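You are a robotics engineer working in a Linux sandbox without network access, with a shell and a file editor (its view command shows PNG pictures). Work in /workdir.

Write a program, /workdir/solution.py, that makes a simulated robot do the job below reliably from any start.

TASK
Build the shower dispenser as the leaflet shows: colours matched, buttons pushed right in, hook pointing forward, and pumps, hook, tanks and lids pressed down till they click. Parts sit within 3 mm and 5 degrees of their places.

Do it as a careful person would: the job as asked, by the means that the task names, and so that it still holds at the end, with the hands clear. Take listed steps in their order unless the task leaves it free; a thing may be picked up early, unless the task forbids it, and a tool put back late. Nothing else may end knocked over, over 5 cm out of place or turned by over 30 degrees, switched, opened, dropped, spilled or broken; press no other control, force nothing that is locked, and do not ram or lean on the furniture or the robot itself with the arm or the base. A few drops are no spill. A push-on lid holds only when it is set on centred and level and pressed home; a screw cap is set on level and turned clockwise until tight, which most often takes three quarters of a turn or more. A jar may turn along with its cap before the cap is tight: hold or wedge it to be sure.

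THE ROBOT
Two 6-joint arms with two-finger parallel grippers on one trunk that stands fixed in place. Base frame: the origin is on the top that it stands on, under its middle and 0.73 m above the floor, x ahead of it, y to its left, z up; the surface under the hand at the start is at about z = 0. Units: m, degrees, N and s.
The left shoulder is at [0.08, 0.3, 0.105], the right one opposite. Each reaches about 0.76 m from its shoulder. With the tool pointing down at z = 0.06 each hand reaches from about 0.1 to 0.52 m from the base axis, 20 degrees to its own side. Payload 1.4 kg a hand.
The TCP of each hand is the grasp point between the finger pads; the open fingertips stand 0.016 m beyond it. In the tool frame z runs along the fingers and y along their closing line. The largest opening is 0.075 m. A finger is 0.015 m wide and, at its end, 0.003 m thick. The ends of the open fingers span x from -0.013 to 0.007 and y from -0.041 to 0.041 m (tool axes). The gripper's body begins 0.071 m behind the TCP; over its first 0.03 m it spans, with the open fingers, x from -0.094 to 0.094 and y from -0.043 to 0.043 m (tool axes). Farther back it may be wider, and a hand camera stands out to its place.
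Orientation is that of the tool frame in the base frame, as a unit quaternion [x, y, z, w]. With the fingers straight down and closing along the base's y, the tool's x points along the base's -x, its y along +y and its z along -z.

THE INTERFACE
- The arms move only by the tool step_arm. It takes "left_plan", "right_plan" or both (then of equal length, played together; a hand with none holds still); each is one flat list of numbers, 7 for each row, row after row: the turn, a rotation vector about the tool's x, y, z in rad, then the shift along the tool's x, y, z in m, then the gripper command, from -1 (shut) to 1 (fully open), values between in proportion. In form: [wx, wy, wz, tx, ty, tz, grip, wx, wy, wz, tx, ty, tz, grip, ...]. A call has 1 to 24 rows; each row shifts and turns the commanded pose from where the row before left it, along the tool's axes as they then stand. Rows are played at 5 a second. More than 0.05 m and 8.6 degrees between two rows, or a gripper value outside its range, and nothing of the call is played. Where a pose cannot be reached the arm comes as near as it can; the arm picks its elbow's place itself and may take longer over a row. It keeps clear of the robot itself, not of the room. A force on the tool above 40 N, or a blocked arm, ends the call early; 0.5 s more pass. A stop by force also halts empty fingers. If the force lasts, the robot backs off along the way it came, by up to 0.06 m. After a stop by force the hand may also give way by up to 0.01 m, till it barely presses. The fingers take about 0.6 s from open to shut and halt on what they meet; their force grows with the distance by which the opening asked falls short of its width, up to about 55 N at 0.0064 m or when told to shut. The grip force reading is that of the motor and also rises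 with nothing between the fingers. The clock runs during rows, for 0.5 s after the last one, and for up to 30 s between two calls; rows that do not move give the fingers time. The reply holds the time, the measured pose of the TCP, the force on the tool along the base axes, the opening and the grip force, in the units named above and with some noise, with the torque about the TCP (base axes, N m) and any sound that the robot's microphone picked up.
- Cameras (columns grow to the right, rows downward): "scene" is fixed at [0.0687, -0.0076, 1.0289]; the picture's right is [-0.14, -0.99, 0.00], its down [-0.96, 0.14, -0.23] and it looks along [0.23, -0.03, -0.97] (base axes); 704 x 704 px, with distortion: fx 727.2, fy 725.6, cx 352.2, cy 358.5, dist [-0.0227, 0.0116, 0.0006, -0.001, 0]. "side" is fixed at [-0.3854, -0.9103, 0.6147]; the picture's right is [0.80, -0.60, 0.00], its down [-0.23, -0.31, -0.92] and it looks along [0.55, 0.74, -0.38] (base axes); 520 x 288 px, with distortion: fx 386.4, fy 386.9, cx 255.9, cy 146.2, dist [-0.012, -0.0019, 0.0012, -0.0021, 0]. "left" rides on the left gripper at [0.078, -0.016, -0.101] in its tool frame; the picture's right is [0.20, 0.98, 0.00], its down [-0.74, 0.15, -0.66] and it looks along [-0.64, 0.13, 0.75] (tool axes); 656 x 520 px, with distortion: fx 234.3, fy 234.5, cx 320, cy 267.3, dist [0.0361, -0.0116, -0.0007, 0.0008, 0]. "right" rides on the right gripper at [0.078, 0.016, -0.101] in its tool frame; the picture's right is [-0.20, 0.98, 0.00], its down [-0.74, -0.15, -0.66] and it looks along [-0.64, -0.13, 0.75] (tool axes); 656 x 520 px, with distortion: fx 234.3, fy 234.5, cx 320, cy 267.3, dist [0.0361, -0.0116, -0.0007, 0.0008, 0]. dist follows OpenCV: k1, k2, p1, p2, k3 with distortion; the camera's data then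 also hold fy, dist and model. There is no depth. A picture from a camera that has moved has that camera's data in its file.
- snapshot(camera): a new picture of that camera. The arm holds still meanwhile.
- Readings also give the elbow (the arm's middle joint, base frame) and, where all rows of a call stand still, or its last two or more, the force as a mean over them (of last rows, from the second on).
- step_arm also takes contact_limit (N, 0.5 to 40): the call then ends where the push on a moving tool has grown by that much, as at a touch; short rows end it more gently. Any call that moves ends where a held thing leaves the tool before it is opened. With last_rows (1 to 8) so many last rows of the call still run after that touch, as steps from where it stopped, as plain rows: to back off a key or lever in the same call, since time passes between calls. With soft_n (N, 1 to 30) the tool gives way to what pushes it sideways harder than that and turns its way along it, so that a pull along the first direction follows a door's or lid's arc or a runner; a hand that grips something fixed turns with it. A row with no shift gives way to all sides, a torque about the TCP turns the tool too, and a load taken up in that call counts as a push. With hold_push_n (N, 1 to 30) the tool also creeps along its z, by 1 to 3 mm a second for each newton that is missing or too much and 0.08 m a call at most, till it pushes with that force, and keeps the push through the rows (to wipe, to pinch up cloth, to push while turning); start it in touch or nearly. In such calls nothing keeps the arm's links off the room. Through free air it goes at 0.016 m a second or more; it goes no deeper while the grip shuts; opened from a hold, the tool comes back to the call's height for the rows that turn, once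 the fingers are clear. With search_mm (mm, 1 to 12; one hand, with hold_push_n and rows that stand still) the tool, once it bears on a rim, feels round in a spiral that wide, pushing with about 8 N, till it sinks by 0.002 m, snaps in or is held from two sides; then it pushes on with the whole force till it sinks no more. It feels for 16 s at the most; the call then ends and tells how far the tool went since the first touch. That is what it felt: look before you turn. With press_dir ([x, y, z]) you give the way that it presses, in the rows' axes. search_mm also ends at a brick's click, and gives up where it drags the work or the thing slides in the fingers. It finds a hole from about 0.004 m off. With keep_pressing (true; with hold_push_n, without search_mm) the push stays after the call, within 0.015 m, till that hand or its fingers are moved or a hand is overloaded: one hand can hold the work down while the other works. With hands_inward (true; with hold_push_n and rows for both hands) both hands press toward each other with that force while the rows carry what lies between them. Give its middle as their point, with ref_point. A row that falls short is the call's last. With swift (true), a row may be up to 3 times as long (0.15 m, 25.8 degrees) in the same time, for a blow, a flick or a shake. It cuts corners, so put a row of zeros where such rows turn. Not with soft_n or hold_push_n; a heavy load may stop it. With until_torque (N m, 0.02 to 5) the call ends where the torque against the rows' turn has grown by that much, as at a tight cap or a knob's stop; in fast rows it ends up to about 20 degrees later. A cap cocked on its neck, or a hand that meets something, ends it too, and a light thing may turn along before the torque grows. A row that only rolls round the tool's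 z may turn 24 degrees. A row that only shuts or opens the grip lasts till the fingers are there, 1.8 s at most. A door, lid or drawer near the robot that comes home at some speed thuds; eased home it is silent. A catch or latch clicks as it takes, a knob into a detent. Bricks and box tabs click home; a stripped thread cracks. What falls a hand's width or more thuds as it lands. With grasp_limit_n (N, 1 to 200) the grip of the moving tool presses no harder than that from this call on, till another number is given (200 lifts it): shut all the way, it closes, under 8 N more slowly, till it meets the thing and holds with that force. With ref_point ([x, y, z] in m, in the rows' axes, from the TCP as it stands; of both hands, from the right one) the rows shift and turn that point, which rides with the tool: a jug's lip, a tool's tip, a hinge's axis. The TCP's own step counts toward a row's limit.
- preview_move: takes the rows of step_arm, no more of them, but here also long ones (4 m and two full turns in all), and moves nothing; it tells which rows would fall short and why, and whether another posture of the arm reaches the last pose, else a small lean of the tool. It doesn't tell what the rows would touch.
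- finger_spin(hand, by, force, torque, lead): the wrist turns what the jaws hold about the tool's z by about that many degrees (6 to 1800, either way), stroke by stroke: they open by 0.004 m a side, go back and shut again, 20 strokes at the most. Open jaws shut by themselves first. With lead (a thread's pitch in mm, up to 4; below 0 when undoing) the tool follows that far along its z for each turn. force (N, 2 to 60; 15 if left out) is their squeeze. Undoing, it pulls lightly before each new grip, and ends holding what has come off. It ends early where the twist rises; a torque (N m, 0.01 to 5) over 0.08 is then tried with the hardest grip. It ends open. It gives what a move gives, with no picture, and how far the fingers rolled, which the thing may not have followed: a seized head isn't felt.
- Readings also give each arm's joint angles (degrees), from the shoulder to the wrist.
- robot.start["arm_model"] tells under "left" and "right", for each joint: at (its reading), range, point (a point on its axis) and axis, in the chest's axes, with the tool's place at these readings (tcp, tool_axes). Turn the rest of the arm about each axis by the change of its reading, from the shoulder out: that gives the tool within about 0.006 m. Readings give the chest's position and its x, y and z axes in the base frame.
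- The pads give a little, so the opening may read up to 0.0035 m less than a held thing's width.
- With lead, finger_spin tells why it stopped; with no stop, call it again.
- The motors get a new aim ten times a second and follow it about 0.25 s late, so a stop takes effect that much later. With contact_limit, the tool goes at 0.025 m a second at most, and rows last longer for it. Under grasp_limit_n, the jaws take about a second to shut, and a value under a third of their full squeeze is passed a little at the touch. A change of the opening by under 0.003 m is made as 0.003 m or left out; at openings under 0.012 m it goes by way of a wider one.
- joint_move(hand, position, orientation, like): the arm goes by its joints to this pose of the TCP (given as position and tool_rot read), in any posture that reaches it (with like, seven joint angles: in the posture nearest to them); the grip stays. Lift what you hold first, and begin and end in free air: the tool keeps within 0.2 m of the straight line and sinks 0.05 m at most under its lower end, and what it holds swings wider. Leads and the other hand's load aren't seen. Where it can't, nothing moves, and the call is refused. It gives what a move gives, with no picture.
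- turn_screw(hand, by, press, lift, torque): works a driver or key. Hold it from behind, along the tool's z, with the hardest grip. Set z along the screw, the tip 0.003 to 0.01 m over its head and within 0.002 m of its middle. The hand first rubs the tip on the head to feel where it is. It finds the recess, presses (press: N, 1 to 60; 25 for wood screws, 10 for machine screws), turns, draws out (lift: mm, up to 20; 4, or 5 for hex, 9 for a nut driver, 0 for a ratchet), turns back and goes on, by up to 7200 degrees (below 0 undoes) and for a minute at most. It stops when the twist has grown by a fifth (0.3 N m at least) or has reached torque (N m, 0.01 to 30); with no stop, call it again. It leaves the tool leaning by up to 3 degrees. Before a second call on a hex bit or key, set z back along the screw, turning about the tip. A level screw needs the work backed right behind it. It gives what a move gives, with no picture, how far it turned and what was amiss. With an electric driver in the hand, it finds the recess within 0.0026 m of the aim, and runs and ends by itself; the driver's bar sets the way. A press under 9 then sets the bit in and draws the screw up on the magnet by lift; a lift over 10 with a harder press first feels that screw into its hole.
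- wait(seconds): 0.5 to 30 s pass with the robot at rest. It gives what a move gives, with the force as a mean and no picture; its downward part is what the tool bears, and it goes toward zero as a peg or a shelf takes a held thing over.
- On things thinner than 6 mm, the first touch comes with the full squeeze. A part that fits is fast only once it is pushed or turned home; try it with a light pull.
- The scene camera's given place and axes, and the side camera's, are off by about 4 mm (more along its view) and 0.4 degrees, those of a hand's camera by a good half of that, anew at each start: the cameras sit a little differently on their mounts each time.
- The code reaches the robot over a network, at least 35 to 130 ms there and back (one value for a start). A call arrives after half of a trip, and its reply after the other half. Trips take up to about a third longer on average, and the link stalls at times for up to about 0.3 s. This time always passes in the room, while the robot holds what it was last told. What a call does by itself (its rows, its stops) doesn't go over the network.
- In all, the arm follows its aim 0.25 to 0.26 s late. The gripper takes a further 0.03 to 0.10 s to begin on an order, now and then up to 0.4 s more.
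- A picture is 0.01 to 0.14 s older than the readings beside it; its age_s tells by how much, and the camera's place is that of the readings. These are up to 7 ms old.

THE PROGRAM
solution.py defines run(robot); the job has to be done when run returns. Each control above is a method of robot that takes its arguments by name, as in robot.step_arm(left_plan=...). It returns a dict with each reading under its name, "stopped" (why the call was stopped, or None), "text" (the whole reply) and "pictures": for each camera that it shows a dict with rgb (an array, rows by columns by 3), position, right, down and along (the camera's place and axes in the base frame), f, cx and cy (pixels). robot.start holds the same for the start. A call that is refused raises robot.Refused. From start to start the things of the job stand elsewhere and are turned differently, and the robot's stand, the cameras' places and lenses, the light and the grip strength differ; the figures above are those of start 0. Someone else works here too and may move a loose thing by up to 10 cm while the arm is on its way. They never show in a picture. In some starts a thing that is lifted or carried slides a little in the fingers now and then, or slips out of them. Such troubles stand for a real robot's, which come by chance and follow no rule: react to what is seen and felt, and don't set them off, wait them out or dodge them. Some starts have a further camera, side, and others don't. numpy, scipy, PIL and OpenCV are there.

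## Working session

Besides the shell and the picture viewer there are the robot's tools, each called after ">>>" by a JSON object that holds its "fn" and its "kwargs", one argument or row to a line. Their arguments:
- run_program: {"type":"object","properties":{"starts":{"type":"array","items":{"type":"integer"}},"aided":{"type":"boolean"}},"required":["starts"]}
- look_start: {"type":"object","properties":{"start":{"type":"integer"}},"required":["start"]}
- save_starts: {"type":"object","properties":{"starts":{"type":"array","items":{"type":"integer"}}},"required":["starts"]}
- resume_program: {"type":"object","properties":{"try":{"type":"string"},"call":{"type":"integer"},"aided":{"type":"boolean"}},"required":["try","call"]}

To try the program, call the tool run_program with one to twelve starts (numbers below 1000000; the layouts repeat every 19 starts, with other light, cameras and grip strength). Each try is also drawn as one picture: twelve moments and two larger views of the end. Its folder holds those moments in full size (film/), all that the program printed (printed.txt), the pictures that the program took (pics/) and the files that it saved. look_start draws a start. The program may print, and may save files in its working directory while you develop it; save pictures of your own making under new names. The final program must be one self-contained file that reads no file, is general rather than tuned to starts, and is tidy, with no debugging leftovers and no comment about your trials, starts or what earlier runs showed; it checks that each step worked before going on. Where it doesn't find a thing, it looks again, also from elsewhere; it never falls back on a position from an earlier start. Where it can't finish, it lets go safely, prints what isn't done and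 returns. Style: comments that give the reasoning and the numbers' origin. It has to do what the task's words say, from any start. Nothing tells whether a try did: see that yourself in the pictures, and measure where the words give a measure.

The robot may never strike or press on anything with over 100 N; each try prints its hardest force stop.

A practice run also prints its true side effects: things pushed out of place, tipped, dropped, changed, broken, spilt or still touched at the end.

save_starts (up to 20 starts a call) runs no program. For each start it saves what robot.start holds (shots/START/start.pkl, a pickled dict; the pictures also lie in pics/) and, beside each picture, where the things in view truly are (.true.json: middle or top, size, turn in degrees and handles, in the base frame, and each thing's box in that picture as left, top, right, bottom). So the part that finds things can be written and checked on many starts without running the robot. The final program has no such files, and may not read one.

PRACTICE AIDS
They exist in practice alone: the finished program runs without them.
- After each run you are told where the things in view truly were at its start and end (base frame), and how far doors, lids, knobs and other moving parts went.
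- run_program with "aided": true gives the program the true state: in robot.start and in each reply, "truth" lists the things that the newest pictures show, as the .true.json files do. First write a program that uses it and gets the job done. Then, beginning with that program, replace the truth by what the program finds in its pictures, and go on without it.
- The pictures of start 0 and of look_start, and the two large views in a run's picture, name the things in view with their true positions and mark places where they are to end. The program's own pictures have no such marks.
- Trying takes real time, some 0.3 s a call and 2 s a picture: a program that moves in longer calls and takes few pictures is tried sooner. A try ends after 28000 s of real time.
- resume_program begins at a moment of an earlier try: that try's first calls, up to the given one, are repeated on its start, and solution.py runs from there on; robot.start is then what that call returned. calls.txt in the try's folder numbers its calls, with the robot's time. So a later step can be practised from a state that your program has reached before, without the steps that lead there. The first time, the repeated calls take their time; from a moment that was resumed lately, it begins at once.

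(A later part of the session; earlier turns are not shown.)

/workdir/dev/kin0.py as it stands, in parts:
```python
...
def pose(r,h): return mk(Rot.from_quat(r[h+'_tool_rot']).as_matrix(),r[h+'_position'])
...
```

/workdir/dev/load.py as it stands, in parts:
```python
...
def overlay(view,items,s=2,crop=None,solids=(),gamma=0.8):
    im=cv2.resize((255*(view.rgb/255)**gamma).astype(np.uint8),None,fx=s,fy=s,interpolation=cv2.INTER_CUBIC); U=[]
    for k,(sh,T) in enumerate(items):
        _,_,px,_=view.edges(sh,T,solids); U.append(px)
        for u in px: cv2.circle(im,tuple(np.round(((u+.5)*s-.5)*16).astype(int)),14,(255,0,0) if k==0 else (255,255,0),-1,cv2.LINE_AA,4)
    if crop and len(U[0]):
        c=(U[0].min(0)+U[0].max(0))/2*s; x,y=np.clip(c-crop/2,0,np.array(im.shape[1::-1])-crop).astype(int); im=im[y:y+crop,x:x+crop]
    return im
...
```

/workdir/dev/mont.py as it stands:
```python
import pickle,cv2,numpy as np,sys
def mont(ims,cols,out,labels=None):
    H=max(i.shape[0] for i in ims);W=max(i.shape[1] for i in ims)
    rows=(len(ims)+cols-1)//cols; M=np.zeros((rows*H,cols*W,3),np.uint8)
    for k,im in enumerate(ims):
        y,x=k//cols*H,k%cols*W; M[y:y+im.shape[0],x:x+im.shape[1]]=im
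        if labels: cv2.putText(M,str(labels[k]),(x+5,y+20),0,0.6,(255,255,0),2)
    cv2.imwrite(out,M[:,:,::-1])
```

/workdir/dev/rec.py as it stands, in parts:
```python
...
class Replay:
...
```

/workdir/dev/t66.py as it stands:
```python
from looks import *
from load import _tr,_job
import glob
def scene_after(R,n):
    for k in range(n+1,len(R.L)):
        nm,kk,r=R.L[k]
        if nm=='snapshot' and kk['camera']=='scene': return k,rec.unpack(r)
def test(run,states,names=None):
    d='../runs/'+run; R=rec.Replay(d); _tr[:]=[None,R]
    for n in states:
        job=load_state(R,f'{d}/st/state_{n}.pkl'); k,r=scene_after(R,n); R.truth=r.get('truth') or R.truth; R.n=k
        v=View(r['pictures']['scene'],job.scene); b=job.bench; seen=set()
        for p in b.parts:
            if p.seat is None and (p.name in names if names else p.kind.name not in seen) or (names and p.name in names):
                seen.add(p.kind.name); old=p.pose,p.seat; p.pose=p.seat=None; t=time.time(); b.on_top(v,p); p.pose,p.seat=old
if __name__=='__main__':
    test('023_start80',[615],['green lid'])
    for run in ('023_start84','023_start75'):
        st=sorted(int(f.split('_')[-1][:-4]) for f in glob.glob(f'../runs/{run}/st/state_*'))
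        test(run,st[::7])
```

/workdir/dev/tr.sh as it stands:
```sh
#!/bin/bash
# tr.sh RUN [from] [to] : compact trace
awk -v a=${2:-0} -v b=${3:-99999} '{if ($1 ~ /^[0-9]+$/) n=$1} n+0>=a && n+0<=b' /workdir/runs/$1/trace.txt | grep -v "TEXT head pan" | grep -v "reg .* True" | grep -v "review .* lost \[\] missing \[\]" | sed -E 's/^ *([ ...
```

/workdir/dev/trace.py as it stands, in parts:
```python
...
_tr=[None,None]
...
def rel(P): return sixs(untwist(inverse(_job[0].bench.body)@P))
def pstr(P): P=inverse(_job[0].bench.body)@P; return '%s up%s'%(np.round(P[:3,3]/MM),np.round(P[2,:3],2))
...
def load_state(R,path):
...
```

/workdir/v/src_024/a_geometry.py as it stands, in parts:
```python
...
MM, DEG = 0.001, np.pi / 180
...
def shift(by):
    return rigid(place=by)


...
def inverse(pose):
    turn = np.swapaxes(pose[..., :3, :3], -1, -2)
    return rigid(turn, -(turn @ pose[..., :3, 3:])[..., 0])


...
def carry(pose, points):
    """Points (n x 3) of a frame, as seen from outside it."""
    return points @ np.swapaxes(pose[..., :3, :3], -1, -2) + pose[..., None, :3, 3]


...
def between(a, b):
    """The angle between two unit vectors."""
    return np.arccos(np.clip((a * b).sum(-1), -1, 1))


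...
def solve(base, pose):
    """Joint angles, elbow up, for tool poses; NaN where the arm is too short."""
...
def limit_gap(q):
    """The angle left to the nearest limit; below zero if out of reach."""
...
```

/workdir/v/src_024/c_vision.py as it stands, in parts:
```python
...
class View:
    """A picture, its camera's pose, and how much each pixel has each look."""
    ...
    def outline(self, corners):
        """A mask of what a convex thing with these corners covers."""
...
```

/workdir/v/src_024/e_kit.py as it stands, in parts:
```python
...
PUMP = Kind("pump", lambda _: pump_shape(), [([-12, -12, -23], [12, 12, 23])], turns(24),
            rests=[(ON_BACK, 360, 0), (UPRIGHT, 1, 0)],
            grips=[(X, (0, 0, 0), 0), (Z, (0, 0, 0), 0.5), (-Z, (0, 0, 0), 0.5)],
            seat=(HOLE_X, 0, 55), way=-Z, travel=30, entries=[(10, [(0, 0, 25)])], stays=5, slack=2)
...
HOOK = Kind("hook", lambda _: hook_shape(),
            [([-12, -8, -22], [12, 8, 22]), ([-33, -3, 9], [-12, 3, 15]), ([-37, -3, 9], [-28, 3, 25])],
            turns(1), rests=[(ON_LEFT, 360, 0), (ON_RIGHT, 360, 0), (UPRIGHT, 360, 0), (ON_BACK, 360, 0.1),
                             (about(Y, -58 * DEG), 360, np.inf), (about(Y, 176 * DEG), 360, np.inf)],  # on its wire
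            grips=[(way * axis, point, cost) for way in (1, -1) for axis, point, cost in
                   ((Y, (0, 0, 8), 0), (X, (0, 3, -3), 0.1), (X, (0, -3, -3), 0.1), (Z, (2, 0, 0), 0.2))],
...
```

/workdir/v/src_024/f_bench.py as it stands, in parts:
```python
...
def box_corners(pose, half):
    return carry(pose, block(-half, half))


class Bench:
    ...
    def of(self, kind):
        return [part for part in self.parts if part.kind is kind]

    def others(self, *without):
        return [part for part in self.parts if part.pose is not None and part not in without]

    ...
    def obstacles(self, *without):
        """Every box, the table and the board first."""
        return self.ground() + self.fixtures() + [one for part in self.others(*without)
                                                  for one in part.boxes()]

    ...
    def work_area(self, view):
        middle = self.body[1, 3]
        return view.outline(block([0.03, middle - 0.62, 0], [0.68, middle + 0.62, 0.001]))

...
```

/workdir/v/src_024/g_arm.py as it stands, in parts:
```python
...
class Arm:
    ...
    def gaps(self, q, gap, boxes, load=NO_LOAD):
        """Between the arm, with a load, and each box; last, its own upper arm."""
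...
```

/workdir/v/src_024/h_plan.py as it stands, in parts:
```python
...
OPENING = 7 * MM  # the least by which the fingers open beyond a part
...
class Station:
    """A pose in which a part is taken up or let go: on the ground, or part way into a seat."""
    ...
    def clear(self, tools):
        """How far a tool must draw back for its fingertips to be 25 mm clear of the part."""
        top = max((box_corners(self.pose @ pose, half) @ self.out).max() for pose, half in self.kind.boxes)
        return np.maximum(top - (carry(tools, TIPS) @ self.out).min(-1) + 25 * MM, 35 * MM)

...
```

```bash
cd /workdir; cat src/h_plan.py
```

```text
# --------------------------------------------------------------------------
# Planning: which hand takes a part how, and whether it is set down on the way.
# --------------------------------------------------------------------------

OPENING = 7 * MM  # the least by which the fingers open beyond a part
REGRASP = 1.5     # the cost of setting a part down; a plain, roomy grasp costs about 0.3
SHOVE = 9         # the cost of shoving a part along the ground
FIRM, LIGHT = 36, 6  # N, as commanded: for most catches, and for a button, which only slides
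BEHIND = ([0, -100, 0], [150, 110, 100])  # of the body: a part that toppled there would be hard to take
TIPS = block([-7, -3, 16], [6, 3, 16]) * MM  # corners of the shut fingers' end


def effort(arm, tools, path, gap, boxes):
    """What it costs to take each tool pose through shifts (steps x poses x 3); inf if it can't be."""
    q = arm.solve(shift(path) @ tools)
    margin, cost = limit_gap(q).min(0), np.full(len(tools), np.inf)
    ok = margin > 2 * DEG
    if ok.any():
        gaps = arm.gaps(q[:, ok], np.broadcast_to(gap, ok.shape)[ok], boxes + arm.neighbour).min(0)
        # The ground's height is surer than the places of things, so it may come nearer.
        ground, things = gaps[:, :2].min(1), gaps[:, 2:].min(1)
        lean = np.arccos(np.clip(-tools[ok, 2, 2], -1, 1))
        failed = length(q[:, ok, None] - arm.shunned).min(0)
        # The robot itself may stop a hand 1.5 cm before it would touch its own arm.
        total = (2 * np.exp(-margin[ok] / (6 * DEG)) + 0.6 * (lean / (60 * DEG)) ** 2
                 + 1.5 * np.exp(-abs(ground) / (2 * MM)) + 3 * np.exp(-abs(things) / (3 * MM))
                 + 3 * np.exp(-abs(gaps[:, -1]) / (12 * MM)) + 2 * np.exp(-failed / (20 * DEG)).sum(1))
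        cost[ok] = np.where(np.minimum(ground, things) > 0.3 * MM, total, np.inf)
    return cost


def slanted(way):
    """The body stands loose in its jig. A push on a button that slants down by over
    11 degrees passes under the jig's back lip, and does not tip the body over it."""
    return unit(way - 0.27 * Z)


def leaning(most):
    """Turns of a tool that leans from straight down by less than so many degrees."""
    yaw, lean, roll = np.mgrid[0:360:20, 0:most:5, 0:360:30].reshape(3, -1) * DEG
    return about(Z, yaw) @ about(Y, np.pi - lean) @ about(Z, roll - yaw)


def nearby(boxes, point):
    """The ground, and the boxes that a hand at this point, or its arm, could touch."""
    gaps = box_gaps(point[None], 0, boxes)
    return [one for k, (one, gap) in enumerate(zip(boxes, gaps))
            if k < 2 or gap < 0.16 or box_corners(*one)[:, 2].max() > 0.09]


class Station:
    """A pose in which a part is taken up or let go: on the ground, or part way into a seat."""

    def __init__(self, kind, pose, boxes, entry=None):
        self.kind, self.seat, self.pose = kind, None, pose
        self.out, self.lead = Z, np.zeros((0, 3))
        self.ahead = 0  # the cost of using it, and of what is still to come after it
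        if entry is not None:
            self.seat, self.out, self.ahead = pose, -pose[:3, :3] @ kind.way, 2 * entry
            self.depth, lead = kind.entries[entry]
            self.pose = shift(self.out * (kind.travel - self.depth)) @ pose
            self.lead = self.out * self.depth + lead @ pose[:3, :3].T
        self.boxes = nearby(boxes, pose[:3, 3])

    def clear(self, tools):
        """How far a tool must draw back for its fingertips to be 25 mm clear of the part."""
        top = max((box_corners(self.pose @ pose, half) @ self.out).max() for pose, half in self.kind.boxes)
        return np.maximum(top - (carry(tools, TIPS) @ self.out).min(-1) + 25 * MM, 35 * MM)

    def options(self, arm, grasps, widths):
        """Tool poses and their costs, for each grasp and each twin of the part's pose."""
        tools = self.pose @ self.kind.twins @ grasps[:, None]
        # No finger gets under a part, so the fingers close within 20 degrees of level.
        some = (abs(tools[..., 2, 1]) < 0.35) & (tools[..., 2, 2] < 0.1)
        cost = np.full(some.shape, np.inf)
        if some.any():
            back = np.linspace(0, self.clear(tools[some]), 4)[..., None] * self.out
            path = np.vstack([back, self.lead[:, None] + 0 * back[:1]])
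            gap = np.broadcast_to(widths[:, None] + OPENING, some.shape)[some]
            cost[some] = effort(arm, tools[some], path, gap, self.boxes)
        if self.seat is not None:
            # A camera is least sure along its line of sight, so that should run the way in.
            sight = unit((tools @ arm.mount)[..., :3, 3] - self.pose[:3, 3])
            cost += (between(sight, self.out) / (60 * DEG)) ** 2 * 2.2 * MM / self.kind.slack
            ray = self.pose[:3, 3] + sight[..., None, :] * np.arange(40, 110, 15)[:, None] * MM
            cost += box_gaps(ray, 6 * MM, self.boxes).min(-1) < 0  # and nothing should stand in it
        return tools, cost

    def costs(self, arms):
        """For each arm and each of the kind's grasps."""
        return np.array([self.options(arm, self.kind.grasps, self.kind.widths)[1].min(1) for arm in arms])

    def opening(self, arm, tool, width):
        """The gap that leaves the fingers as much room inside as outside, up to 12 mm."""
        q = arm.solve(shift(np.linspace(0, self.clear(tool), 4)[:, None] * self.out) @ tool)
        gaps = np.minimum(width + np.arange(OPENING, 25 * MM, MM), FULL_GAP)
        outside = arm.gaps(q[:, None] + np.zeros((len(gaps), 6)), gaps, self.boxes)
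        sound = outside[..., :2].min((0, 2)) > outside[:, 0, :2].min() - 0.5 * MM
        return gaps[(np.minimum(outside[..., 2:].min((0, 2)), (gaps - width) / 2) * sound).argmax()]


class Plan:
    """The cheapest ways for a part to its seat, straight or by free places on the board.

    Given boxes to keep free, the part is only to be laid aside, anywhere outside them.
    Given another part to ignore, the plan is for when that one has gone.
    """

    def __init__(self, bench, arms, part, keep_free=None, ignore=None):
        self.bench, self.arms, self.part, self.kind = bench, arms, part, part.kind
        self.boxes, self.stages = bench.obstacles(part, ignore), []
        self.keep_free, self.without = keep_free, (part, ignore)
        if keep_free is None:
            self.goals = [Station(self.kind, seat, self.boxes, entry) for seat in bench.seats(part)
                          for entry in range(len(self.kind.entries))]
        else:
            self.goals = list(self.places(keep_free, 0))
        # For each arm and grasp, the cost from holding the part to having it at a goal.
        self.held = np.full((len(arms), len(self.kind.grasps)), np.inf)
        for goal in self.goals:
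            self.held = np.minimum(self.held, goal.costs(arms) + goal.ahead)

    def places(self, keep_free, most):
        """Stations at eight roomy spots on the board. Near the body, a hand's place is surest."""
        boxes, balls = self.boxes[2:] + keep_free + [box(*BEHIND, self.bench.body)], self.kind.balls
        grid = np.mgrid[-110:125:10, -320:350:10, 20:21].reshape(3, -1).T
        edge = np.minimum(grid - BOARD[0], BOARD[1] - grid)[:, :2].min(1) * MM
        spots = carry(self.bench.body, grid * MM)
        room = np.minimum(box_gaps(spots[:, None], 0, boxes).min(-1), edge + 20 * MM)
        room = np.minimum(room, 0.07) - 0.03 * length(grid) * MM
        for _ in range(8):
            spot, remote = spots[room.argmax()], length(grid[room.argmax()]) / 330
            room[length(spots - spot) < 0.09] = -1
            for rest, period, unusual in (one for one in self.kind.rests if one[2] <= most):
                for pose in shift([*spot[:2], BOARD_TOP * MM]) @ self.kind.lying(rest, period, 30):
                    middles = carry(pose, balls[:, :3])
                    if self.bench.height(middles).all() and box_gaps(middles, balls[:, 3], boxes).min() > 8 * MM:
                        station = Station(self.kind, pose, self.boxes)
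                        station.ahead = remote ** 2 + unusual
                        yield station

    def widen(self):
        """Also allow for setting the part down, up to three times."""
        if self.stages:
            return
        self.stages = list(self.places([], 10))
        costs = np.array([stage.costs(self.arms) for stage in self.stages]).reshape(-1, *self.held.shape)
        own = REGRASP + np.array([stage.ahead for stage in self.stages])
        for _ in range(3):
            ahead = own + (costs + self.kind.costs + self.held).min((1, 2))
            self.held = np.minimum(self.held, (costs + ahead[:, None, None]).min(0, initial=np.inf))
        for stage, cost in zip(self.stages, ahead):
            stage.ahead = cost

    def pick(self, near=None):
        """The best way to take the part: cost, arm, tool pose, grasp number and station."""
        here = Station(self.kind, self.part.pose, self.bench.obstacles(*self.without))
        tools, costs = (np.array(column) for column in zip(*[
            here.options(arm, self.kind.grasps, self.kind.widths) for arm in self.arms]))
        if near is not None:  # a hand that is there already is worth something
            turn = apart(near.tool(), tools[self.arms.index(near)])[1]
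            costs[self.arms.index(near)] -= 0.6 * (turn < 15 * DEG)
        if (costs.min(2) + self.held).min() > REGRASP + 1:
            self.widen()
        costs = costs + (self.kind.costs + self.held)[..., None]
        best = np.unravel_index(costs.argmin(), costs.shape)
        return costs[best], self.arms[best[0]], tools[best], best[1], here

    def slides(self):
        """The shifts of 4 or 8 cm that are free for the part, each with the cost of taking it there."""
        part, balls = self.part, self.kind.balls
        for by in np.vstack([turns(24)[:, :3, 0] * distance for distance in (0.04, 0.08)]):
            poses = shift(np.linspace(0, by, 6)) @ part.pose
            gaps = box_gaps(carry(poses, balls[:, :3]), balls[:, 3], self.boxes[2:]).min(1)
            grounds = self.bench.height(np.vstack([part.pose[:3, 3], carry(poses[-1], part.shape.corners)]))
            if gaps[1:].min() > min(gaps[0], 3 * MM) and gaps[-1] > 8 * MM and np.ptp(grounds) == 0:
                # It will roll or turn on the way, so there should be room to take it either way round.
                costs = [(Station(self.kind, shift(end[:3, 3]) @ about(Z, turn * DEG) @ rigid(end[:3, :3]), self.boxes)
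                          .costs(self.arms) + self.held).min() for end in poses[-1:] for turn in (-45, 0, 45)]
                if np.isfinite(costs[1]):
                    yield np.minimum(costs, 20).mean() + 10 * length(by), by

    def shove(self):
        """The best stroke of the shut fingers for a part that is hard to take: cost, arm, tool poses, shift."""
        part, middle = self.part, self.part.pose[:3, 3]
        self.widen()
        choices = [(np.inf, None, None, None)]
        for ahead, by in sorted(self.slides(), key=lambda slide: slide[0]):
            if ahead > min(choice[0] for choice in choices):
                break
            # The tips come down 14 mm behind the part, and keep 8 mm over the ground.
            run_up = unit(by) * (((middle - part.corners()) @ unit(by)).max() + 14 * MM)
            start = np.r_[(middle - run_up)[:2], self.bench.height(middle) + 8 * MM]
            tools = shift(start) @ leaning(45) @ shift(-TIPS.mean(0))
            up, stroke = (part.corners()[:, 2].max() + 25 * MM - start[2]) * Z, by + 10 * MM * unit(by)
            path, boxes = np.array([up, 0 * up, stroke, 0.8 * stroke + up]), nearby(self.boxes, middle)
            for arm in self.arms:
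                cost = ahead + sum(effort(arm, tools, np.linspace(a, b, 3)[:, None], 0, boxes + more) / 3
                                   for a, b, more in zip(path, path[1:], (part.boxes(), [], [])))
                choices.append((cost.min(), arm, shift(path) @ tools[cost.argmin()], by))
        return min(choices, key=lambda choice: choice[0])

    def place(self, arm):
        """The station that the part goes to, as it truly lies in the hand; at worst, back."""
        for _ in range(2):
            stations = self.goals + self.stages
            costs = np.array([station.options(arm, arm.grasp[None], np.array([arm.width]))[1][0]
                              + min(station.ahead, 50) for station in stations])
            if np.isfinite(costs).any():
                number, twin = np.unravel_index(costs.argmin(), costs.shape)
                arm.grasp = self.kind.twins[twin] @ arm.grasp
                return stations[number]
            self.widen()
        return Station(self.kind, arm.taken_at @ inverse(arm.grasp), self.boxes)


class Push:
    """The best pose of an arm at the end of pushing a part home, and the point that pushes."""

    def __init__(self, arm, kind, seat, boxes):
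        self.arm, self.way = arm, seat[:3, :3] @ kind.way
        self.width = 2 * kind.half[0] if kind is TANK else 0
        if self.width:  # a tank is open above, so it is pushed by its walls
            tools = (seat @ kind.twins[:, None] @ kind.grasps).reshape(-1, 4, 4)
            tools = tools[(tools[:, 2, 2] < -0.5) & (tools[:, 2, 3] > seat[2, 3] + 15 * MM)]
            spot, self.gap = seat[:3, 3], self.width + OPENING
            self.rise = (spot[2] + kind.half[2] - tools[:, 2, 3].min()) + 30 * MM
        else:
            tools = leaning(75)
            tools = tools[between(tools[:, :3, 2], self.way) < (88 if kind is BUTTON else 58) * DEG]
            spot, self.gap = carry(seat, -kind.nose[None])[0], 0
            self.rise = kind.travel - kind.entries[-1][0] + 25 * MM
            # The corner or edge of the tips that leads is put on the spot.
            corners = carry(tools, TIPS)
            depth = corners @ self.way
            weight = np.exp((depth - depth.max(1, keepdims=True)) / (0.7 * MM))
            leading = (corners * weight[..., None]).sum(1) / weight.sum(1, keepdims=True)
            tools = shift(spot - leading - self.way * (depth.max(1) - leading @ self.way)[:, None]) @ tools
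            balls = carry(inverse(seat) @ tools, hand_points(0))  # nothing else may touch first
            tools = tools[box_gaps(balls, HAND_BALLS[:, 3], kind.boxes).min(1) > -MM]
        slant = between(tools[:, :3, 2], self.way)
        path = np.linspace(-self.rise, 0, 4)[:, None, None] * self.way + np.zeros((len(tools), 3))
        cost = effort(arm, tools, path, self.gap, nearby(boxes, spot)) + (slant / (60 * DEG)) ** 2
        points, ok = carry(inverse(tools), spot[None])[:, 0], np.isfinite(cost)
        if ok.any():
            q = arm.solve(tools[ok])
            lead = leads(q + arm.offset, points[ok], slanted(self.way) * (LIGHT if kind is BUTTON else FIRM))
            cost[ok] += 2 * (abs(lead).max(1) / MOST_LEAD) ** 3 + 3 * (limit_gap(q + lead) < 0)
        self.cost, self.tool, self.point = cost.min(), tools[cost.argmin()], points[cost.argmin()]

    def before(self, distance):
        return shift(-distance * self.way) @ self.tool
```

```bash
cd /workdir/dev; cat ../src/d_space.py; cat > t67.py <<'E'
from looks import *
from load import _tr,_job
d='../runs/024_start81'; R=rec.Replay(d); _tr[:]=[None,R]
job=load_state(R,f'{d}/st/state_209.pkl'); b=job.bench
print('leaflet',rel(b.leaflet))
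p=[p for p in b.of(PUMP) if not p.home][0]; print(pstr(p.pose))
for o in b.others(): print(o.name,pstr(o.pose))
here=Station(p.kind,p.pose,b.obstacles(p))
for arm in job.arms[:1]:
    tools=(here.pose@p.kind.twins@p.kind.grasps[:,None]); W=np.broadcast_to(p.kind.widths[:,None],tools.shape[:2])
    some=(abs(tools[...,2,1])<0.35)&(tools[...,2,2]<0.1); t=tools[some]; W=W[some]
    back=np.linspace(0,here.clear(t),4)[...,None]*Z
    q=arm.solve(shift(back)@t); m=limit_gap(q).min(0); ok=m>2*DEG
    g=arm.gaps(q[:,ok],W[ok]+OPENING,here.boxes+arm.neighbour).min(0)
    for k in np.argsort(-g.min(1))[:12]:
        print('w%.0f lean %.0f'%(W[ok][k]/MM,between(t[ok][k][:3,2],-Z)/DEG),'closing',t[ok][k][:3,1],'margin %.0f'%(m[ok][k]/DEG),[(j,round(x/MM,1)) for j,x in enumerate(g[k]) if x<3*MM])
print([ (k,np.round(carry(inverse(b.body),P[None,:3,3])[0]/MM),np.round(h/MM)) for k,(P,h) in enumerate(here.boxes)])
E
python3 t67.py 2>&1 | cut -c1-900; ./tr.sh 023_start81 | grep -E "pick pump \[15" | head
```

```text
# --------------------------------------------------------------------------
# Room to move: the arm is a set of balls, and everything else a set of boxes.
# --------------------------------------------------------------------------

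def hand_balls():
    """Rows of x, y, z, radius in the tool frame, and which finger carries each ball."""
    rows = []
    # A finger is a wedge. Along its slanting back edge the balls lie close together,
    # or a box's edge would pass between them.
    for k, z in enumerate((14.5, 11, 7, 3, -2, -6, -11, -16, -22, -35, -52)):
        radius = np.interp(z, (-52, -11, 14.5), (25, 7.5, 3.3)) / 2
        back = np.interp(z, (-52, -22, 14.5), (-60, -38, -7))
        rows += [(x, side * radius, z, radius, side) for side in (1, -1)
                 for x in np.linspace(back + radius, 6 - radius, 1 if k in (1, 3, 5, 7) else 3)]
    # The rest is padded by 4 mm or more, as the pose is less sure far from the TCP.
    rows += [(x, y, -80, 21, 0) for x in (-78, -52, -27, -3) for y in (-26, 0, 26)]  # palm
    rows += [(-44, 0, z, 38, 0) for z in (-115, -145, -175)]                         # roll motor
    rows += [(x, 0, -118, 22, 0) for x in (15, 45)]                                  # camera's stalk
    rows = np.array(rows)
    return rows[:, :4] * MM, rows[:, 4]


HAND_BALLS, FINGER_OF_BALL = hand_balls()
FORE_BALLS = np.array([(0, 0, z, 0.045) for z in (0.1, 0.15, 0.2, 0.25)])
WRIST_BALLS = np.array([(x, 0, WRIST, 0.04) for x in (-0.06, -0.025, 0.01, 0.045)])
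CAMERA_RADIUS = 26 * MM
NO_LOAD = np.zeros((0, 4))
LEVER = np.array([0.4, 0.4, 0.35, 0.25, 0.2, 0.1])  # about how far a radian moves the hand


def hand_points(gap):
    return HAND_BALLS[:, :3] + np.multiply.outer(np.multiply.outer(gap / 2, FINGER_OF_BALL), Y)


def box(low, high, frame=np.eye(4)):
    """A box, as its middle's pose and half sizes, from two corners in mm."""
    low, high = np.multiply(low, MM), np.multiply(high, MM)
    return frame @ shift((low + high) / 2), (high - low) / 2


def box_gaps(points, radii, boxes):
    """The least gap between sets of balls (... x n x 3) and each box: ... x boxes."""
    flat = np.ascontiguousarray(points.reshape(-1, 3).T, np.float32)
    back = inverse(np.array([pose for pose, _ in boxes])).astype(np.float32)
    gaps = []
    for frame, (_, half) in zip(back, boxes):
        out = abs(frame[:3, :3] @ flat + frame[:3, 3:]) - half[:, None].astype(np.float32)
        gap = np.sqrt((np.maximum(out, 0) ** 2).sum(0)) + np.minimum(out.max(0), 0)
        gaps.append((gap.reshape(points.shape[:-1]) - radii).min(-1))
    return np.stack(gaps, -1)


def arm_balls(base, q, gap, load=NO_LOAD):
    """Middles and radii of the balls of a hand, its load, its wrist and its forearm."""
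    _, fore, wrist, tool = links(base, q)
    groups = [(tool, hand_points(gap)), (tool, load[:, :3]), (wrist, WRIST_BALLS[:, :3]),
              (fore, FORE_BALLS[:, :3])]
    return (np.concatenate([carry(frame, middles) for frame, middles in groups], -2),
            np.concatenate([HAND_BALLS, load, WRIST_BALLS, FORE_BALLS])[:, 3])


def route(start, goal, room, rng):
    """Joint waypoints from start to goal, or None: a roadmap whose edges are tried lazily.

    room(q) gives the gap to each obstacle.
    """
    def far(a, b):
        return length((a - b) * LEVER)

    ends = np.array([start, goal])
    at_ends, least = room(ends), min(limit_gap(ends).min(), 0)
    at_ends = np.minimum(at_ends, np.maximum(at_ends.min(1, keepdims=True), 10 * MM)) - 2 * MM

    def free(q):
        # 25 mm cover the sag and the corners that the lagging arm cuts. The ends may
        # have less, and from there the room must grow.
        need = (at_ends + 0.12 * far(q[:, None], ends)[..., None]).min(1)
        return (room(q) >= np.minimum(need, 25 * MM)).all(1) & (limit_gap(q) >= least)

    if free(np.linspace(start, goal, int(far(start, goal) / 0.012) + 2)).all():
        return ends
    share = np.clip(rng.uniform(-0.3, 1.3, (500, 1)), 0, 1)
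    noise = rng.normal([0, -0.6, -0.3, 0.3, 0, 0], 0.6, (500, 6)) * rng.uniform(0.1, 0.9, (500, 1))
    nodes = np.clip(start + share * (goal - start) + noise, LOWEST + 3 * DEG, HIGHEST - 3 * DEG)
    nodes = np.vstack([ends, nodes[free(nodes)][:120]])
    cost, tried = far(nodes[:, None], nodes) + 0.03, set()
    for _ in range(600):
        before = dijkstra(cost, indices=0, return_predecessors=True)[1]
        chain = [1]
        while chain[0] > 0:
            chain.insert(0, before[chain[0]])
        if chain[0] < 0:
            break
        for a, b in sorted(set(zip(chain, chain[1:])) - tried):
            tried.add((a, b))
            if not free(np.linspace(nodes[a], nodes[b], int(cost[a, b] / 0.012))).all():
                cost[a, b] = cost[b, a] = np.inf
                break
        else:
            return nodes[chain]
    return None
leaflet [-0.02 30.45 -0.15 179.84 13.73  0.27]
[157. 108.  17.] up[-0.97  0.11  0.24]
pump [157. 108.  17.] up[-0.97  0.11  0.24]
pump [ 8. 77. 55.] up[0. 0. 1.]
pump [ 8. 13. 55.] up[0. 0. 1.]
hook [ -90. -220.   20.] up[ 0. -1.  0.]
blue button [  26. -194.   23.] up[-0. -0.  1.]
pink button [-91. 166.  23.] up[ 0. -0.  1.]
green button [-80. 273.  23.] up[-0.  0.  1.]
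blue tank [  91. -204.   39.] up[-1.  0.  0.]
pink tank [117. 275.  39.] up[-1.  0.  0.]
green tank [-10. 210.  59.] up[0. 0. 1.]
blue lid [ -8. 308.  21.] up[-0. -0.  1.]
pink lid [  82. -331.   23.] up[0.13 0.2  0.97]
green lid [   5. -263.   21.] up[-0. -0.  1.]
w24 lean 37 closing [ 0.61  0.78 -0.11] margin 54 [(1, np.float64(0.1))]
w24 lean 37 closing [0.66 0.74 0.14] margin 56 [(1, np.float64(-0.0))]
w24 lean 47 closing [ 0.61  0.78 -0.11] margin 66 [(1, np.float64(-0.2))]
w24 lean 27 closing [0.66 0.74 0.14] margin 38 [(1, np.float64(-0.5))]
w24 lean 27 closing [ 0.61  0.78 -0.11] margin 35 [(1, np.float64(-0.6))]
w24 lean 17 closing [ 0.61  0.78 -0.11] margin 7 [(1, np.float64(-0.7)), (5, np.float64(1.1))]
w24 lean 18 closing [0.66 0.74 0.14] margin 13 [(1, np.float64(-1.3))]
w24 lean 47 closing [0.66 0.74 0.14] margin 65 [(1, np.float64(-4.2))]
w24 lean 57 closing [ 0.61  0.78 -0.11] margin 56 [(0, np.float64(-11.8)), (1, np.float64(-23.8)), (12, np.float64(-14.5))]
w24 lean 57 closing [0.66 0.74 0.14] margin 55 [(0, np.float64(-15.7)), (1, np.float64(-27.7)), (12, np.float64(-18.5))]
w24 lean 66 closing [ 0.61  0.78 -0.11] margin 46 [(0, np.float64(-35.3)), (1, np.float64(-30.1)), (12, np.float64(-29.8))]
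w24 lean 66 closing [0.66 0.74 0.14] margin 45 [(0, np.float64(-39.1)), (1, np.float64(-30.1)), (12, np.float64(-32.9))]
[(0, array([-123.,   94.,  -25.]), array([700., 900.,  25.])), (1, array([ 4., 13.,  6.]), array([140., 360.,   6.])), (2, array([ 0., -0., 31.]), array([ 40., 111.,  31.])), (3, array([39., 11., 51.]), array([ 2., 96., 51.])), (4, array([  1., 105.,  10.]), array([53., 17., 10.])), (5, array([319.,  13.,  95.]), array([ 78., 210., 152.])), (6, array([-323.,   95.,   55.]), array([40., 40., 55.])), (7, array([-471.,   96.,  397.]), array([ 30.,  30., 350.])), (8, array([-261.,  394.,   50.]), array([38., 38., 50.])), (9, array([-264., -206.,   50.]), array([38., 38., 50.])), (10, array([ 8., 77., 55.]), array([12., 12., 23.])), (11, array([117., 275.,  39.]), array([27., 27., 48.])), (12, array([-10., 210.,  59.]), array([27., 27., 48.]))]
39 pick pump [158 105 18] up[-0.98 -0.01 0.17] cost inf left lean 90 w24 true [156 105 18] tilt 77 yaw 42.0, est-true [1.8 -0.4 -0.4]
90 pick pump [158 105 18] up[-0.98 -0.01 0.17] cost inf left lean 90 w24 true [156 105 18] tilt 76 yaw 42.0, est-true [1.8 -0.4 -0.4]
96 pick pump [158 105 18] up[-0.98 -0.01 0.17] cost inf left lean 90 w24 true [156 105 18] tilt 76 yaw 42.0, est-true [1.8 -0.4 -0.4]
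103 pick pump [157 107 17] up[-0.98 -0.02 0.22] cost inf left lean 89 w24 true [156 105 18] tilt 76 yaw 42.0, est-true [0.9 2.3 -0.6]
103 pick pump [157 107 17] up[-0.98 -0.02 0.22] cost inf left lean 89 w24 true [156 105 18] tilt 76 yaw 42.0, est-true [0.9 2.3 -0.6]
103 pick pump [157 107 17] up[-0.98 -0.02 0.22] cost 2.2 left lean 39 w24 true [156 105 18] tilt 76 yaw 42.0, est-true [0.9 2.3 -0.6]
121 pick pump [157 107 17] up[-0.96 0.17 0.23] cost 2.5 left lean 38 w24 true [156 105 18] tilt 76 yaw 42.0, est-true [0.7 1.5 -0.6]
121 pick pump [157 107 17] up[-0.96 0.17 0.23] cost 2.5 left lean 38 w24 true [156 105 18] tilt 76 yaw 42.0, est-true [0.7 1.5 -0.6]
124 pick pump [156 103 18] up[-0.83 0.52 0.22] cost 1.3 left lean 40 w24 true [156 105 18] tilt 76 yaw 42.0, est-true [0.2 -2.3 0.1]
```

```bash
cd /workdir/dev; cat > t68.py <<'E'
from t66 import *
d='../runs/024_start81'; R=rec.Replay(d); _tr[:]=[None,R]
job=load_state(R,f'{d}/st/state_38.pkl'); k,r=scene_after(R,38); v=View(r['pictures']['scene'],job.scene); b=job.bench
im=overlay(v,[(p.shape,p.pose) for p in b.of(PUMP)+b.of(HOOK)],2)
cv2.imwrite('../v/a.png',im[300:1300,400:1408,::-1])
E
python3 t68.py; ./tr.sh 024_start81 0 38 | grep -v "reg " | tail
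```

```text
0 START 10:01:47
38 ADVANCE ['pump', 'pump', 'pump']Traceback (most recent call last):
  File "/workdir/dev/t68.py", line 2, in <module>
    d='../runs/024_start81'; R=rec.Replay(d); _tr[:]=[None,R]
                                              ^^^
NameError: name '_tr' is not defined. Did you mean: 'str'?
```

View /workdir/v/a.png

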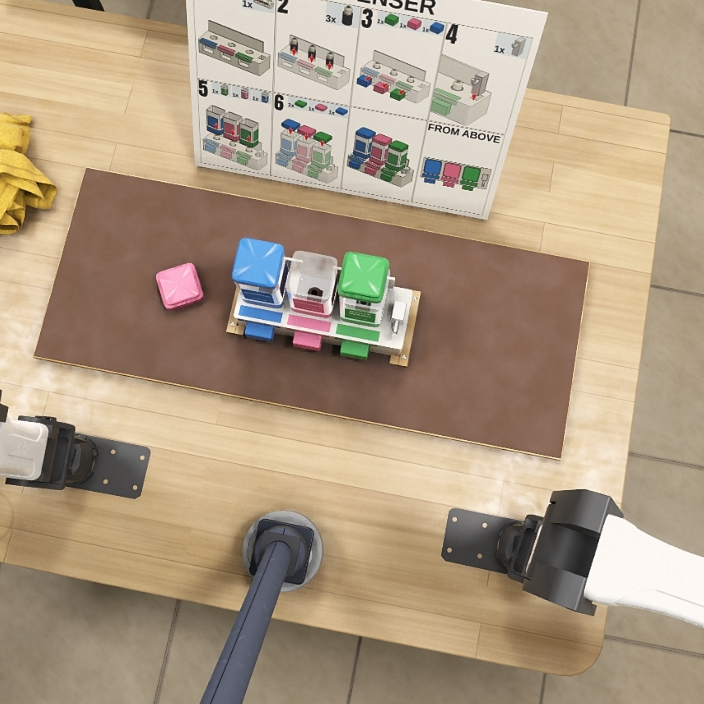

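```bash
cd /workdir/dev; sed -i '1a from load import _tr,_job' t68.py; python3 t68.py
```

```text
(no output)
```

View /workdir/v/a.png

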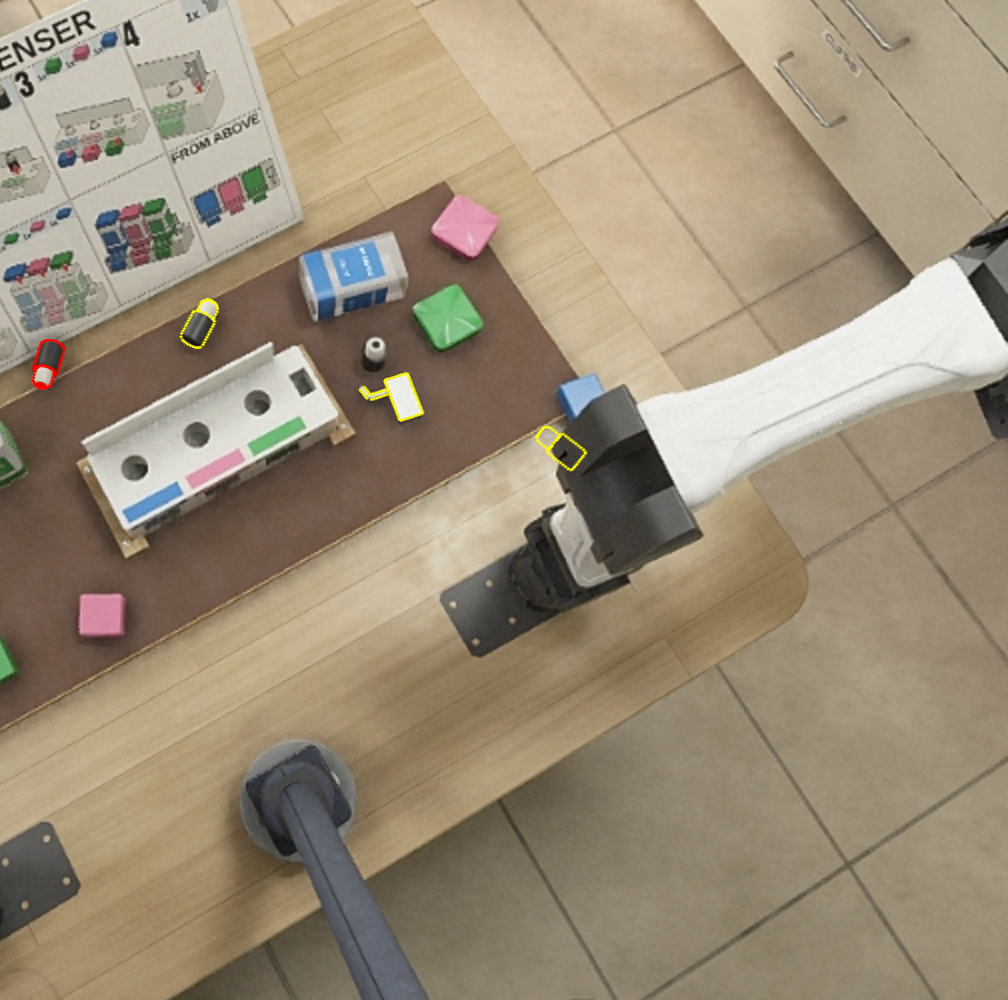

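```bash
cd /workdir; cat src/g_arm.py
```

```text
# --------------------------------------------------------------------------
# Driving an arm whose joints have friction and whose readings are off.
# --------------------------------------------------------------------------

READY = np.array([0, -10, 75, 75, 0, 0]) * DEG
PLAY = np.array([0.25, 0.6, 0.5, 0.6, 0.55, 0.38]) * DEG  # friction stops a joint so far short
BACKLASH = np.array([0.17, 0, 0, 0, 0, 0]) * DEG          # the base trails its motor by this
# What the readings may be off by: each joint, the base's place, and each joint
# once more for the part that changes with the posture.
ERRORS = np.r_[np.array([2, 2, 2, 3, 3, 4]) * DEG, np.array([9, 9, 3]) * MM, np.full(6, 0.25 * DEG)]
SQUEEZE = 60  # N; in a lighter grip the parts swivel at a touch
UPPER_ARM_BOXES = [box([-46, -46, -30], [46, 46, 0]), box([-34, -28, 0], [34, 28, 264])]


class Trouble(Exception):
    """A step went wrong: the job looks again and plans anew."""


class Arm:
    """Joint angles q are those of the readings; poses are true ones, in the bench's frame."""

    def __init__(self, robot, hand):
        self.robot, self.hand = robot, hand
        self.stand = np.array([0.06, 0.3 * SIDE[hand], 0.105])
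        self.parked = READY + [100 * DEG * SIDE[hand], 0, 0, 0, 0, 0]
        self.clicks = self.pops = 0      # of catches, heard as they took and as they let go
        self.shunned = np.zeros((0, 6))  # postures that it failed to reach
        self.take(robot.start)
        self.mount = inverse(forward(self.stand, self.q)) @ given_pose(robot.start["pictures"][hand])
        self.errors, self.doubt, self.seen_at = np.zeros(15), np.diag(ERRORS ** 2), self.q
        self.aim, self.wanted = self.q.copy(), self.q.copy()  # as commanded, and as meant
        self.way, self.play, self.sag = np.zeros(6), PLAY.copy(), np.zeros(6)
        self.opening, self.neighbour = FULL_GAP, []  # the latter: boxes round the other arm, parked
        # What it holds, how wide that is, the tool's pose in that part's frame, and where it took it.
        self.part = self.width = self.grasp = self.taken_at = None
        self.unseen = self.landings = 0  # looks in a row that missed that part; tries to set it down

    # ----- Where it is

    def take(self, reply):
        def read(name):
            return reply[f"{self.hand}_{name}"]
        turn = Rotation.from_quat(read("tool_rot")).as_matrix()
        self.q = solve(self.stand, rigid(turn, read("position")))
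        self.gap, self.force = read("finger_gap"), np.array(read("wrist_force"))
        heard = reply["text"].partition("heard:")[2]
        self.clicks += "snap" in heard or "click" in heard
        self.pops += "pop" in heard

    @property
    def base(self):
        return self.stand + self.errors[6:9]

    @property
    def offset(self):
        return self.errors[:6] + self.errors[9:]

    def tool(self):
        return forward(self.base, self.q + self.offset - BACKLASH * self.way)

    def solve(self, poses):
        return solve(self.base, poses) - self.offset

    def is_parked(self):
        return abs(self.wanted - self.parked).max() < DEG

    def load(self):
        """The balls of what it holds, in the tool frame."""
        if self.part is None:
            return NO_LOAD
        balls = self.part.kind.balls
        return np.c_[carry(inverse(self.grasp), balls[:, :3]), balls[:, 3]]

    def gaps(self, q, gap, boxes, load=NO_LOAD):
        """Between the arm, with a load, and each box; last, its own upper arm."""
        load = np.vstack([load, [*self.mount[:3, 3], CAMERA_RADIUS]])
        points, radii = arm_balls(self.base, q + self.offset, gap, load)
        front = len(HAND_BALLS) + len(load)
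        upper = links(self.base, q + self.offset)[0]
        own = box_gaps(carry(inverse(upper), points[..., :front, :]), radii[:front], UPPER_ARM_BOXES)
        return np.concatenate([box_gaps(points, radii, boxes), own.min(-1, keepdims=True)], -1)

    def outline(self, q):
        """Boxes round this arm, for the other one to keep clear of."""
        upper, fore, _, tool = links(self.base, q + self.offset)
        return [box([-50, -50, -40], [50, 50, 310], upper), box([-50, -50, 0], [50, 50, 330], fore),
                box([-100, -60, -210], [100, 60, 20], tool)]

    # ----- Learning its errors (a Kalman filter)

    def slopes(self):
        """The tool's twist for a change of each error."""
        joints = jacobian(self.q + self.offset)
        return np.hstack([joints, np.vstack([np.zeros((3, 3)), self.tool()[:3, :3].T]), joints])

    def uncertainty(self):
        """Of the tool's pose. What was learnt of another posture fades within some 25 degrees."""
        keep = np.r_[np.ones(9), np.full(6, np.exp(-length(self.q - self.seen_at) / (25 * DEG)))]
        self.errors, self.seen_at = self.errors * keep, self.q
        self.doubt = self.doubt * np.outer(keep, keep) + np.diag((1 - keep ** 2) * ERRORS ** 2)
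        return np.sqrt(np.diag(self.slopes() @ self.doubt @ self.slopes().T))

    def learn(self, tool, weight):
        """Take in where a picture puts the tool."""
        # Edge samples err alike, so the fit is half as sure as it reckons.
        noise = 4 * np.linalg.inv(weight + np.diag(spread(20, 100) ** -2.0)) + np.diag(spread(0.03, 0.1) ** 2)
        before = self.errors
        for _ in range(3):
            slopes = self.slopes()
            gain = self.doubt @ slopes.T @ np.linalg.inv(slopes @ self.doubt @ slopes.T + noise)
            miss = untwist(inverse(self.tool()) @ tool) + slopes @ (self.errors - before)
            self.errors = before + gain @ miss
        self.doubt = self.doubt - gain @ slopes @ self.doubt

    # ----- Moving

    def send(self, aims, **options):
        """Play commanded joint angles as rows."""
        chain = [self.aim]
        for aim in aims:  # rows may be 0.05 m and 8.6 degrees long
            far, turn = apart(forward(self.stand, chain[-1]), forward(self.stand, aim))
            chain += list(np.linspace(chain[-1], aim, int(max(far / 0.046, turn / (8 * DEG))) + 2)[1:])
        poses = forward(self.stand, chain)
        rows = np.c_[untwist(inverse(poses[:-1]) @ poses[1:]),
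                     np.full(len(chain) - 1, 2 * self.opening / FULL_GAP - 1)]
        for first in range(0, len(rows), 24):
            plan = {f"{self.hand}_plan": rows[first:first + 24].ravel().tolist()}
            reply = self.robot.step_arm(**plan, **options)
            self.take(reply)
            self.aim = chain[min(first + 24, len(rows))]
            if reply["stopped"] or "out of reach" in reply["text"]:
                self.give_up(f"was stopped ({reply['stopped'] or 'out of reach'})")

    def give_up(self, why):
        """Aim where the arm stands. Rows are relative, so only joint_move can make sure of that."""
        if "left the tool" not in why:
            self.shunned = np.vstack([self.shunned, self.wanted])
        self.aim, self.wanted, self.sag = self.q.copy(), self.q.copy(), np.zeros(6)
        pose = forward(self.stand, self.q)
        with contextlib.suppress(self.robot.Refused):
            self.take(self.robot.joint_move(hand=self.hand, position=pose[:3, 3].tolist(),
                                            orientation=Rotation.from_matrix(pose[:3, :3]).as_quat().tolist()))
        raise Trouble(f"the {self.hand} arm {why}")

    def follow(self, path):
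        """Lead each joint by its play, the way it is going, so that it keeps to the path."""
        aims = []
        for q in list(path) + [path[-1]]:
            self.way = np.clip(self.way + (q - self.wanted) / (0.15 * DEG), -1, 1)
            self.wanted = q
            aims.append(q + self.sag + self.way * (self.play + BACKLASH))
        self.send(aims)

    def shortfall(self):
        """Of each joint after a move through free air, from which its play is learnt."""
        miss = self.wanted + BACKLASH * self.way - self.q
        far, turn = apart(*forward(self.stand, [self.q, self.q + miss + self.sag]))
        if far > 18 * MM or turn > 4 * DEG:
            self.give_up("is held up")
        self.play = np.clip(self.play + 0.12 * miss * self.way, PLAY / 2, PLAY * 2.5)
        return miss

    def travel(self, waypoints):
        """Straight in the joints, halting at each corner, as the arm lags by a row or more."""
        path, self.sag = [], np.zeros(6)
        for a, b in zip([self.wanted, *waypoints], waypoints):
            poses = forward(self.stand, np.linspace(a, b, 11))
            far, turn = apart(poses[:-1], poses[1:])
            count = int(10 * max(far.max() / 0.03, turn.max() / (6.5 * DEG))) + 3
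            share = np.linspace(0, 1, count + 1)[1:, None]
            path += list(a + (b - a) * (share + share ** 2 * (3 - 2 * share)) / 2) + [b]
        self.follow(path)
        self.shortfall()

    def aimed(self):
        return forward(self.base, self.wanted + self.offset)

    def line(self, start, goal, step):
        """Joint angles along a straight move of the tool."""
        six = untwist(inverse(start) @ goal)
        count = int(max(length(six[3:]) / step, length(six[:3]) / (3 * DEG))) + 1
        path = self.solve(start @ twist(np.linspace(0, 1, count + 1)[:, None] * six))
        if limit_gap(path).min() < -1.5 * DEG:
            raise Trouble(f"the {self.hand} arm cannot reach along a straight move")
        return path

    def nose_in(self, goal, step):
        """Go straight toward a pose, as far as things let the tool."""
        self.follow(self.line(self.aimed(), goal, step)[1:])

    def glide(self, goal, step=8 * MM):
        """Go straight to a pose through free air, where friction leaves the tool 1 cm short at most."""
        self.nose_in(goal, step)
        if apart(self.tool(), goal)[0] > 15 * MM:
            self.give_up("is held up")

    def aside(self, goal, axis, point):
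        """By how much a point of the tool is beside its place, seen along an axis."""
        return across((carry(self.tool(), point[None]) - carry(goal, point[None]))[0], axis)

    def settle(self, goal, back, axis, point, within):
        """Come to a pose from `back` of it, again and again until a point is well in line.

        A joint at rest sticks and then jumps, so small corrections fail. A run-up that
        takes every joint the same way each time ends within some 0.7 mm, and can be aimed.
        """
        for tries in range(8):
            path = self.line(shift(back) @ goal, goal, 5 * MM)
            last = path[-1] - path[-2]
            way = np.where(abs(last) > 0.1 * DEG, np.sign(last), np.where(self.way < 0, -1, 1))
            lazy = abs(path[-1] - path[0]) < 0.7 * DEG
            start = np.where(lazy, path[-1] - 0.7 * DEG * way, path[0])
            lead_in = self.line(self.aimed(), shift(back) @ goal, 8 * MM)
            self.follow([*lead_in[1:-1], start, start, *np.where(lazy, path[-1], path)])
            self.sag += self.shortfall() / (1.5 + tries / 2)
            if self.aside(goal, axis, point) < within * (1 + tries / 8):
                break

    def bear(self, goal, way, point, force):
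        """Push with a point of the tool, from as far as it has got on its line to a goal.

        A command set deeper would bend the soft wrist and push sideways. Leading each
        joint by its share of the load keeps the tool straight and the force true.
        Returns how far beyond the goal the tool has got.
        """
        def beyond():
            return (self.tool()[:3, 3] - goal[:3, 3]) @ way

        self.wanted = self.line(self.aimed(), shift(way * (beyond() + MM)) @ goal, 1)[-1]
        lead = leads(self.wanted + self.offset, point, force)
        aim = self.wanted + self.sag + lead * min(1, MOST_LEAD / abs(lead).max())
        self.send([*np.linspace(self.aim, aim, 4)[1:], aim, aim])
        return beyond()

    def ease(self):
        """Take the push off where the tool stands."""
        self.wanted, self.sag = self.q.copy(), np.zeros(6)
        self.send(np.linspace(self.aim, self.wanted, 4)[1:])

    def set_fingers(self, gap):
        """With a limit, even one above their full force, the fingers shut gently."""
        self.opening = np.clip(gap, 0, FULL_GAP)
        self.send([self.aim] * (5 if gap else 8), grasp_limit_n=SQUEEZE)
```

```bash
cd /workdir/dev; cat > t68.py <<'E'
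from t66 import *
from load import _tr,_job
ims=[]
for run in ('024_start81','024_start86','024_start90','024_start68'):
    d='../runs/'+run; R=rec.Replay(d); _tr[:]=[None,R]
    n=min(int(f.split('_')[-1][:-4]) for f in glob.glob(d+'/st/state_*'))
    job=load_state(R,f'{d}/st/state_{n}.pkl'); k,r=scene_after(R,n); v=View(r['pictures']['scene'],job.scene); b=job.bench
    im=v.rgb.astype(np.uint8).copy()
    for a in job.arms:
        for one in a.outline(a.parked):
            cv2.drawContours(im,cv2.findContours(v.outline(box_corners(*one)),cv2.RETR_LIST,cv2.CHAIN_APPROX_NONE)[0],-1,(255,0,0),1)
    cv2.drawContours(im,cv2.findContours(b.work_area(v),cv2.RETR_LIST,cv2.CHAIN_APPROX_NONE)[0],-1,(0,0,255),1)
    ims.append(im)
mont(ims,2,'../v/a.png')
E
python3 t68.py
```

```text
(no output)
```

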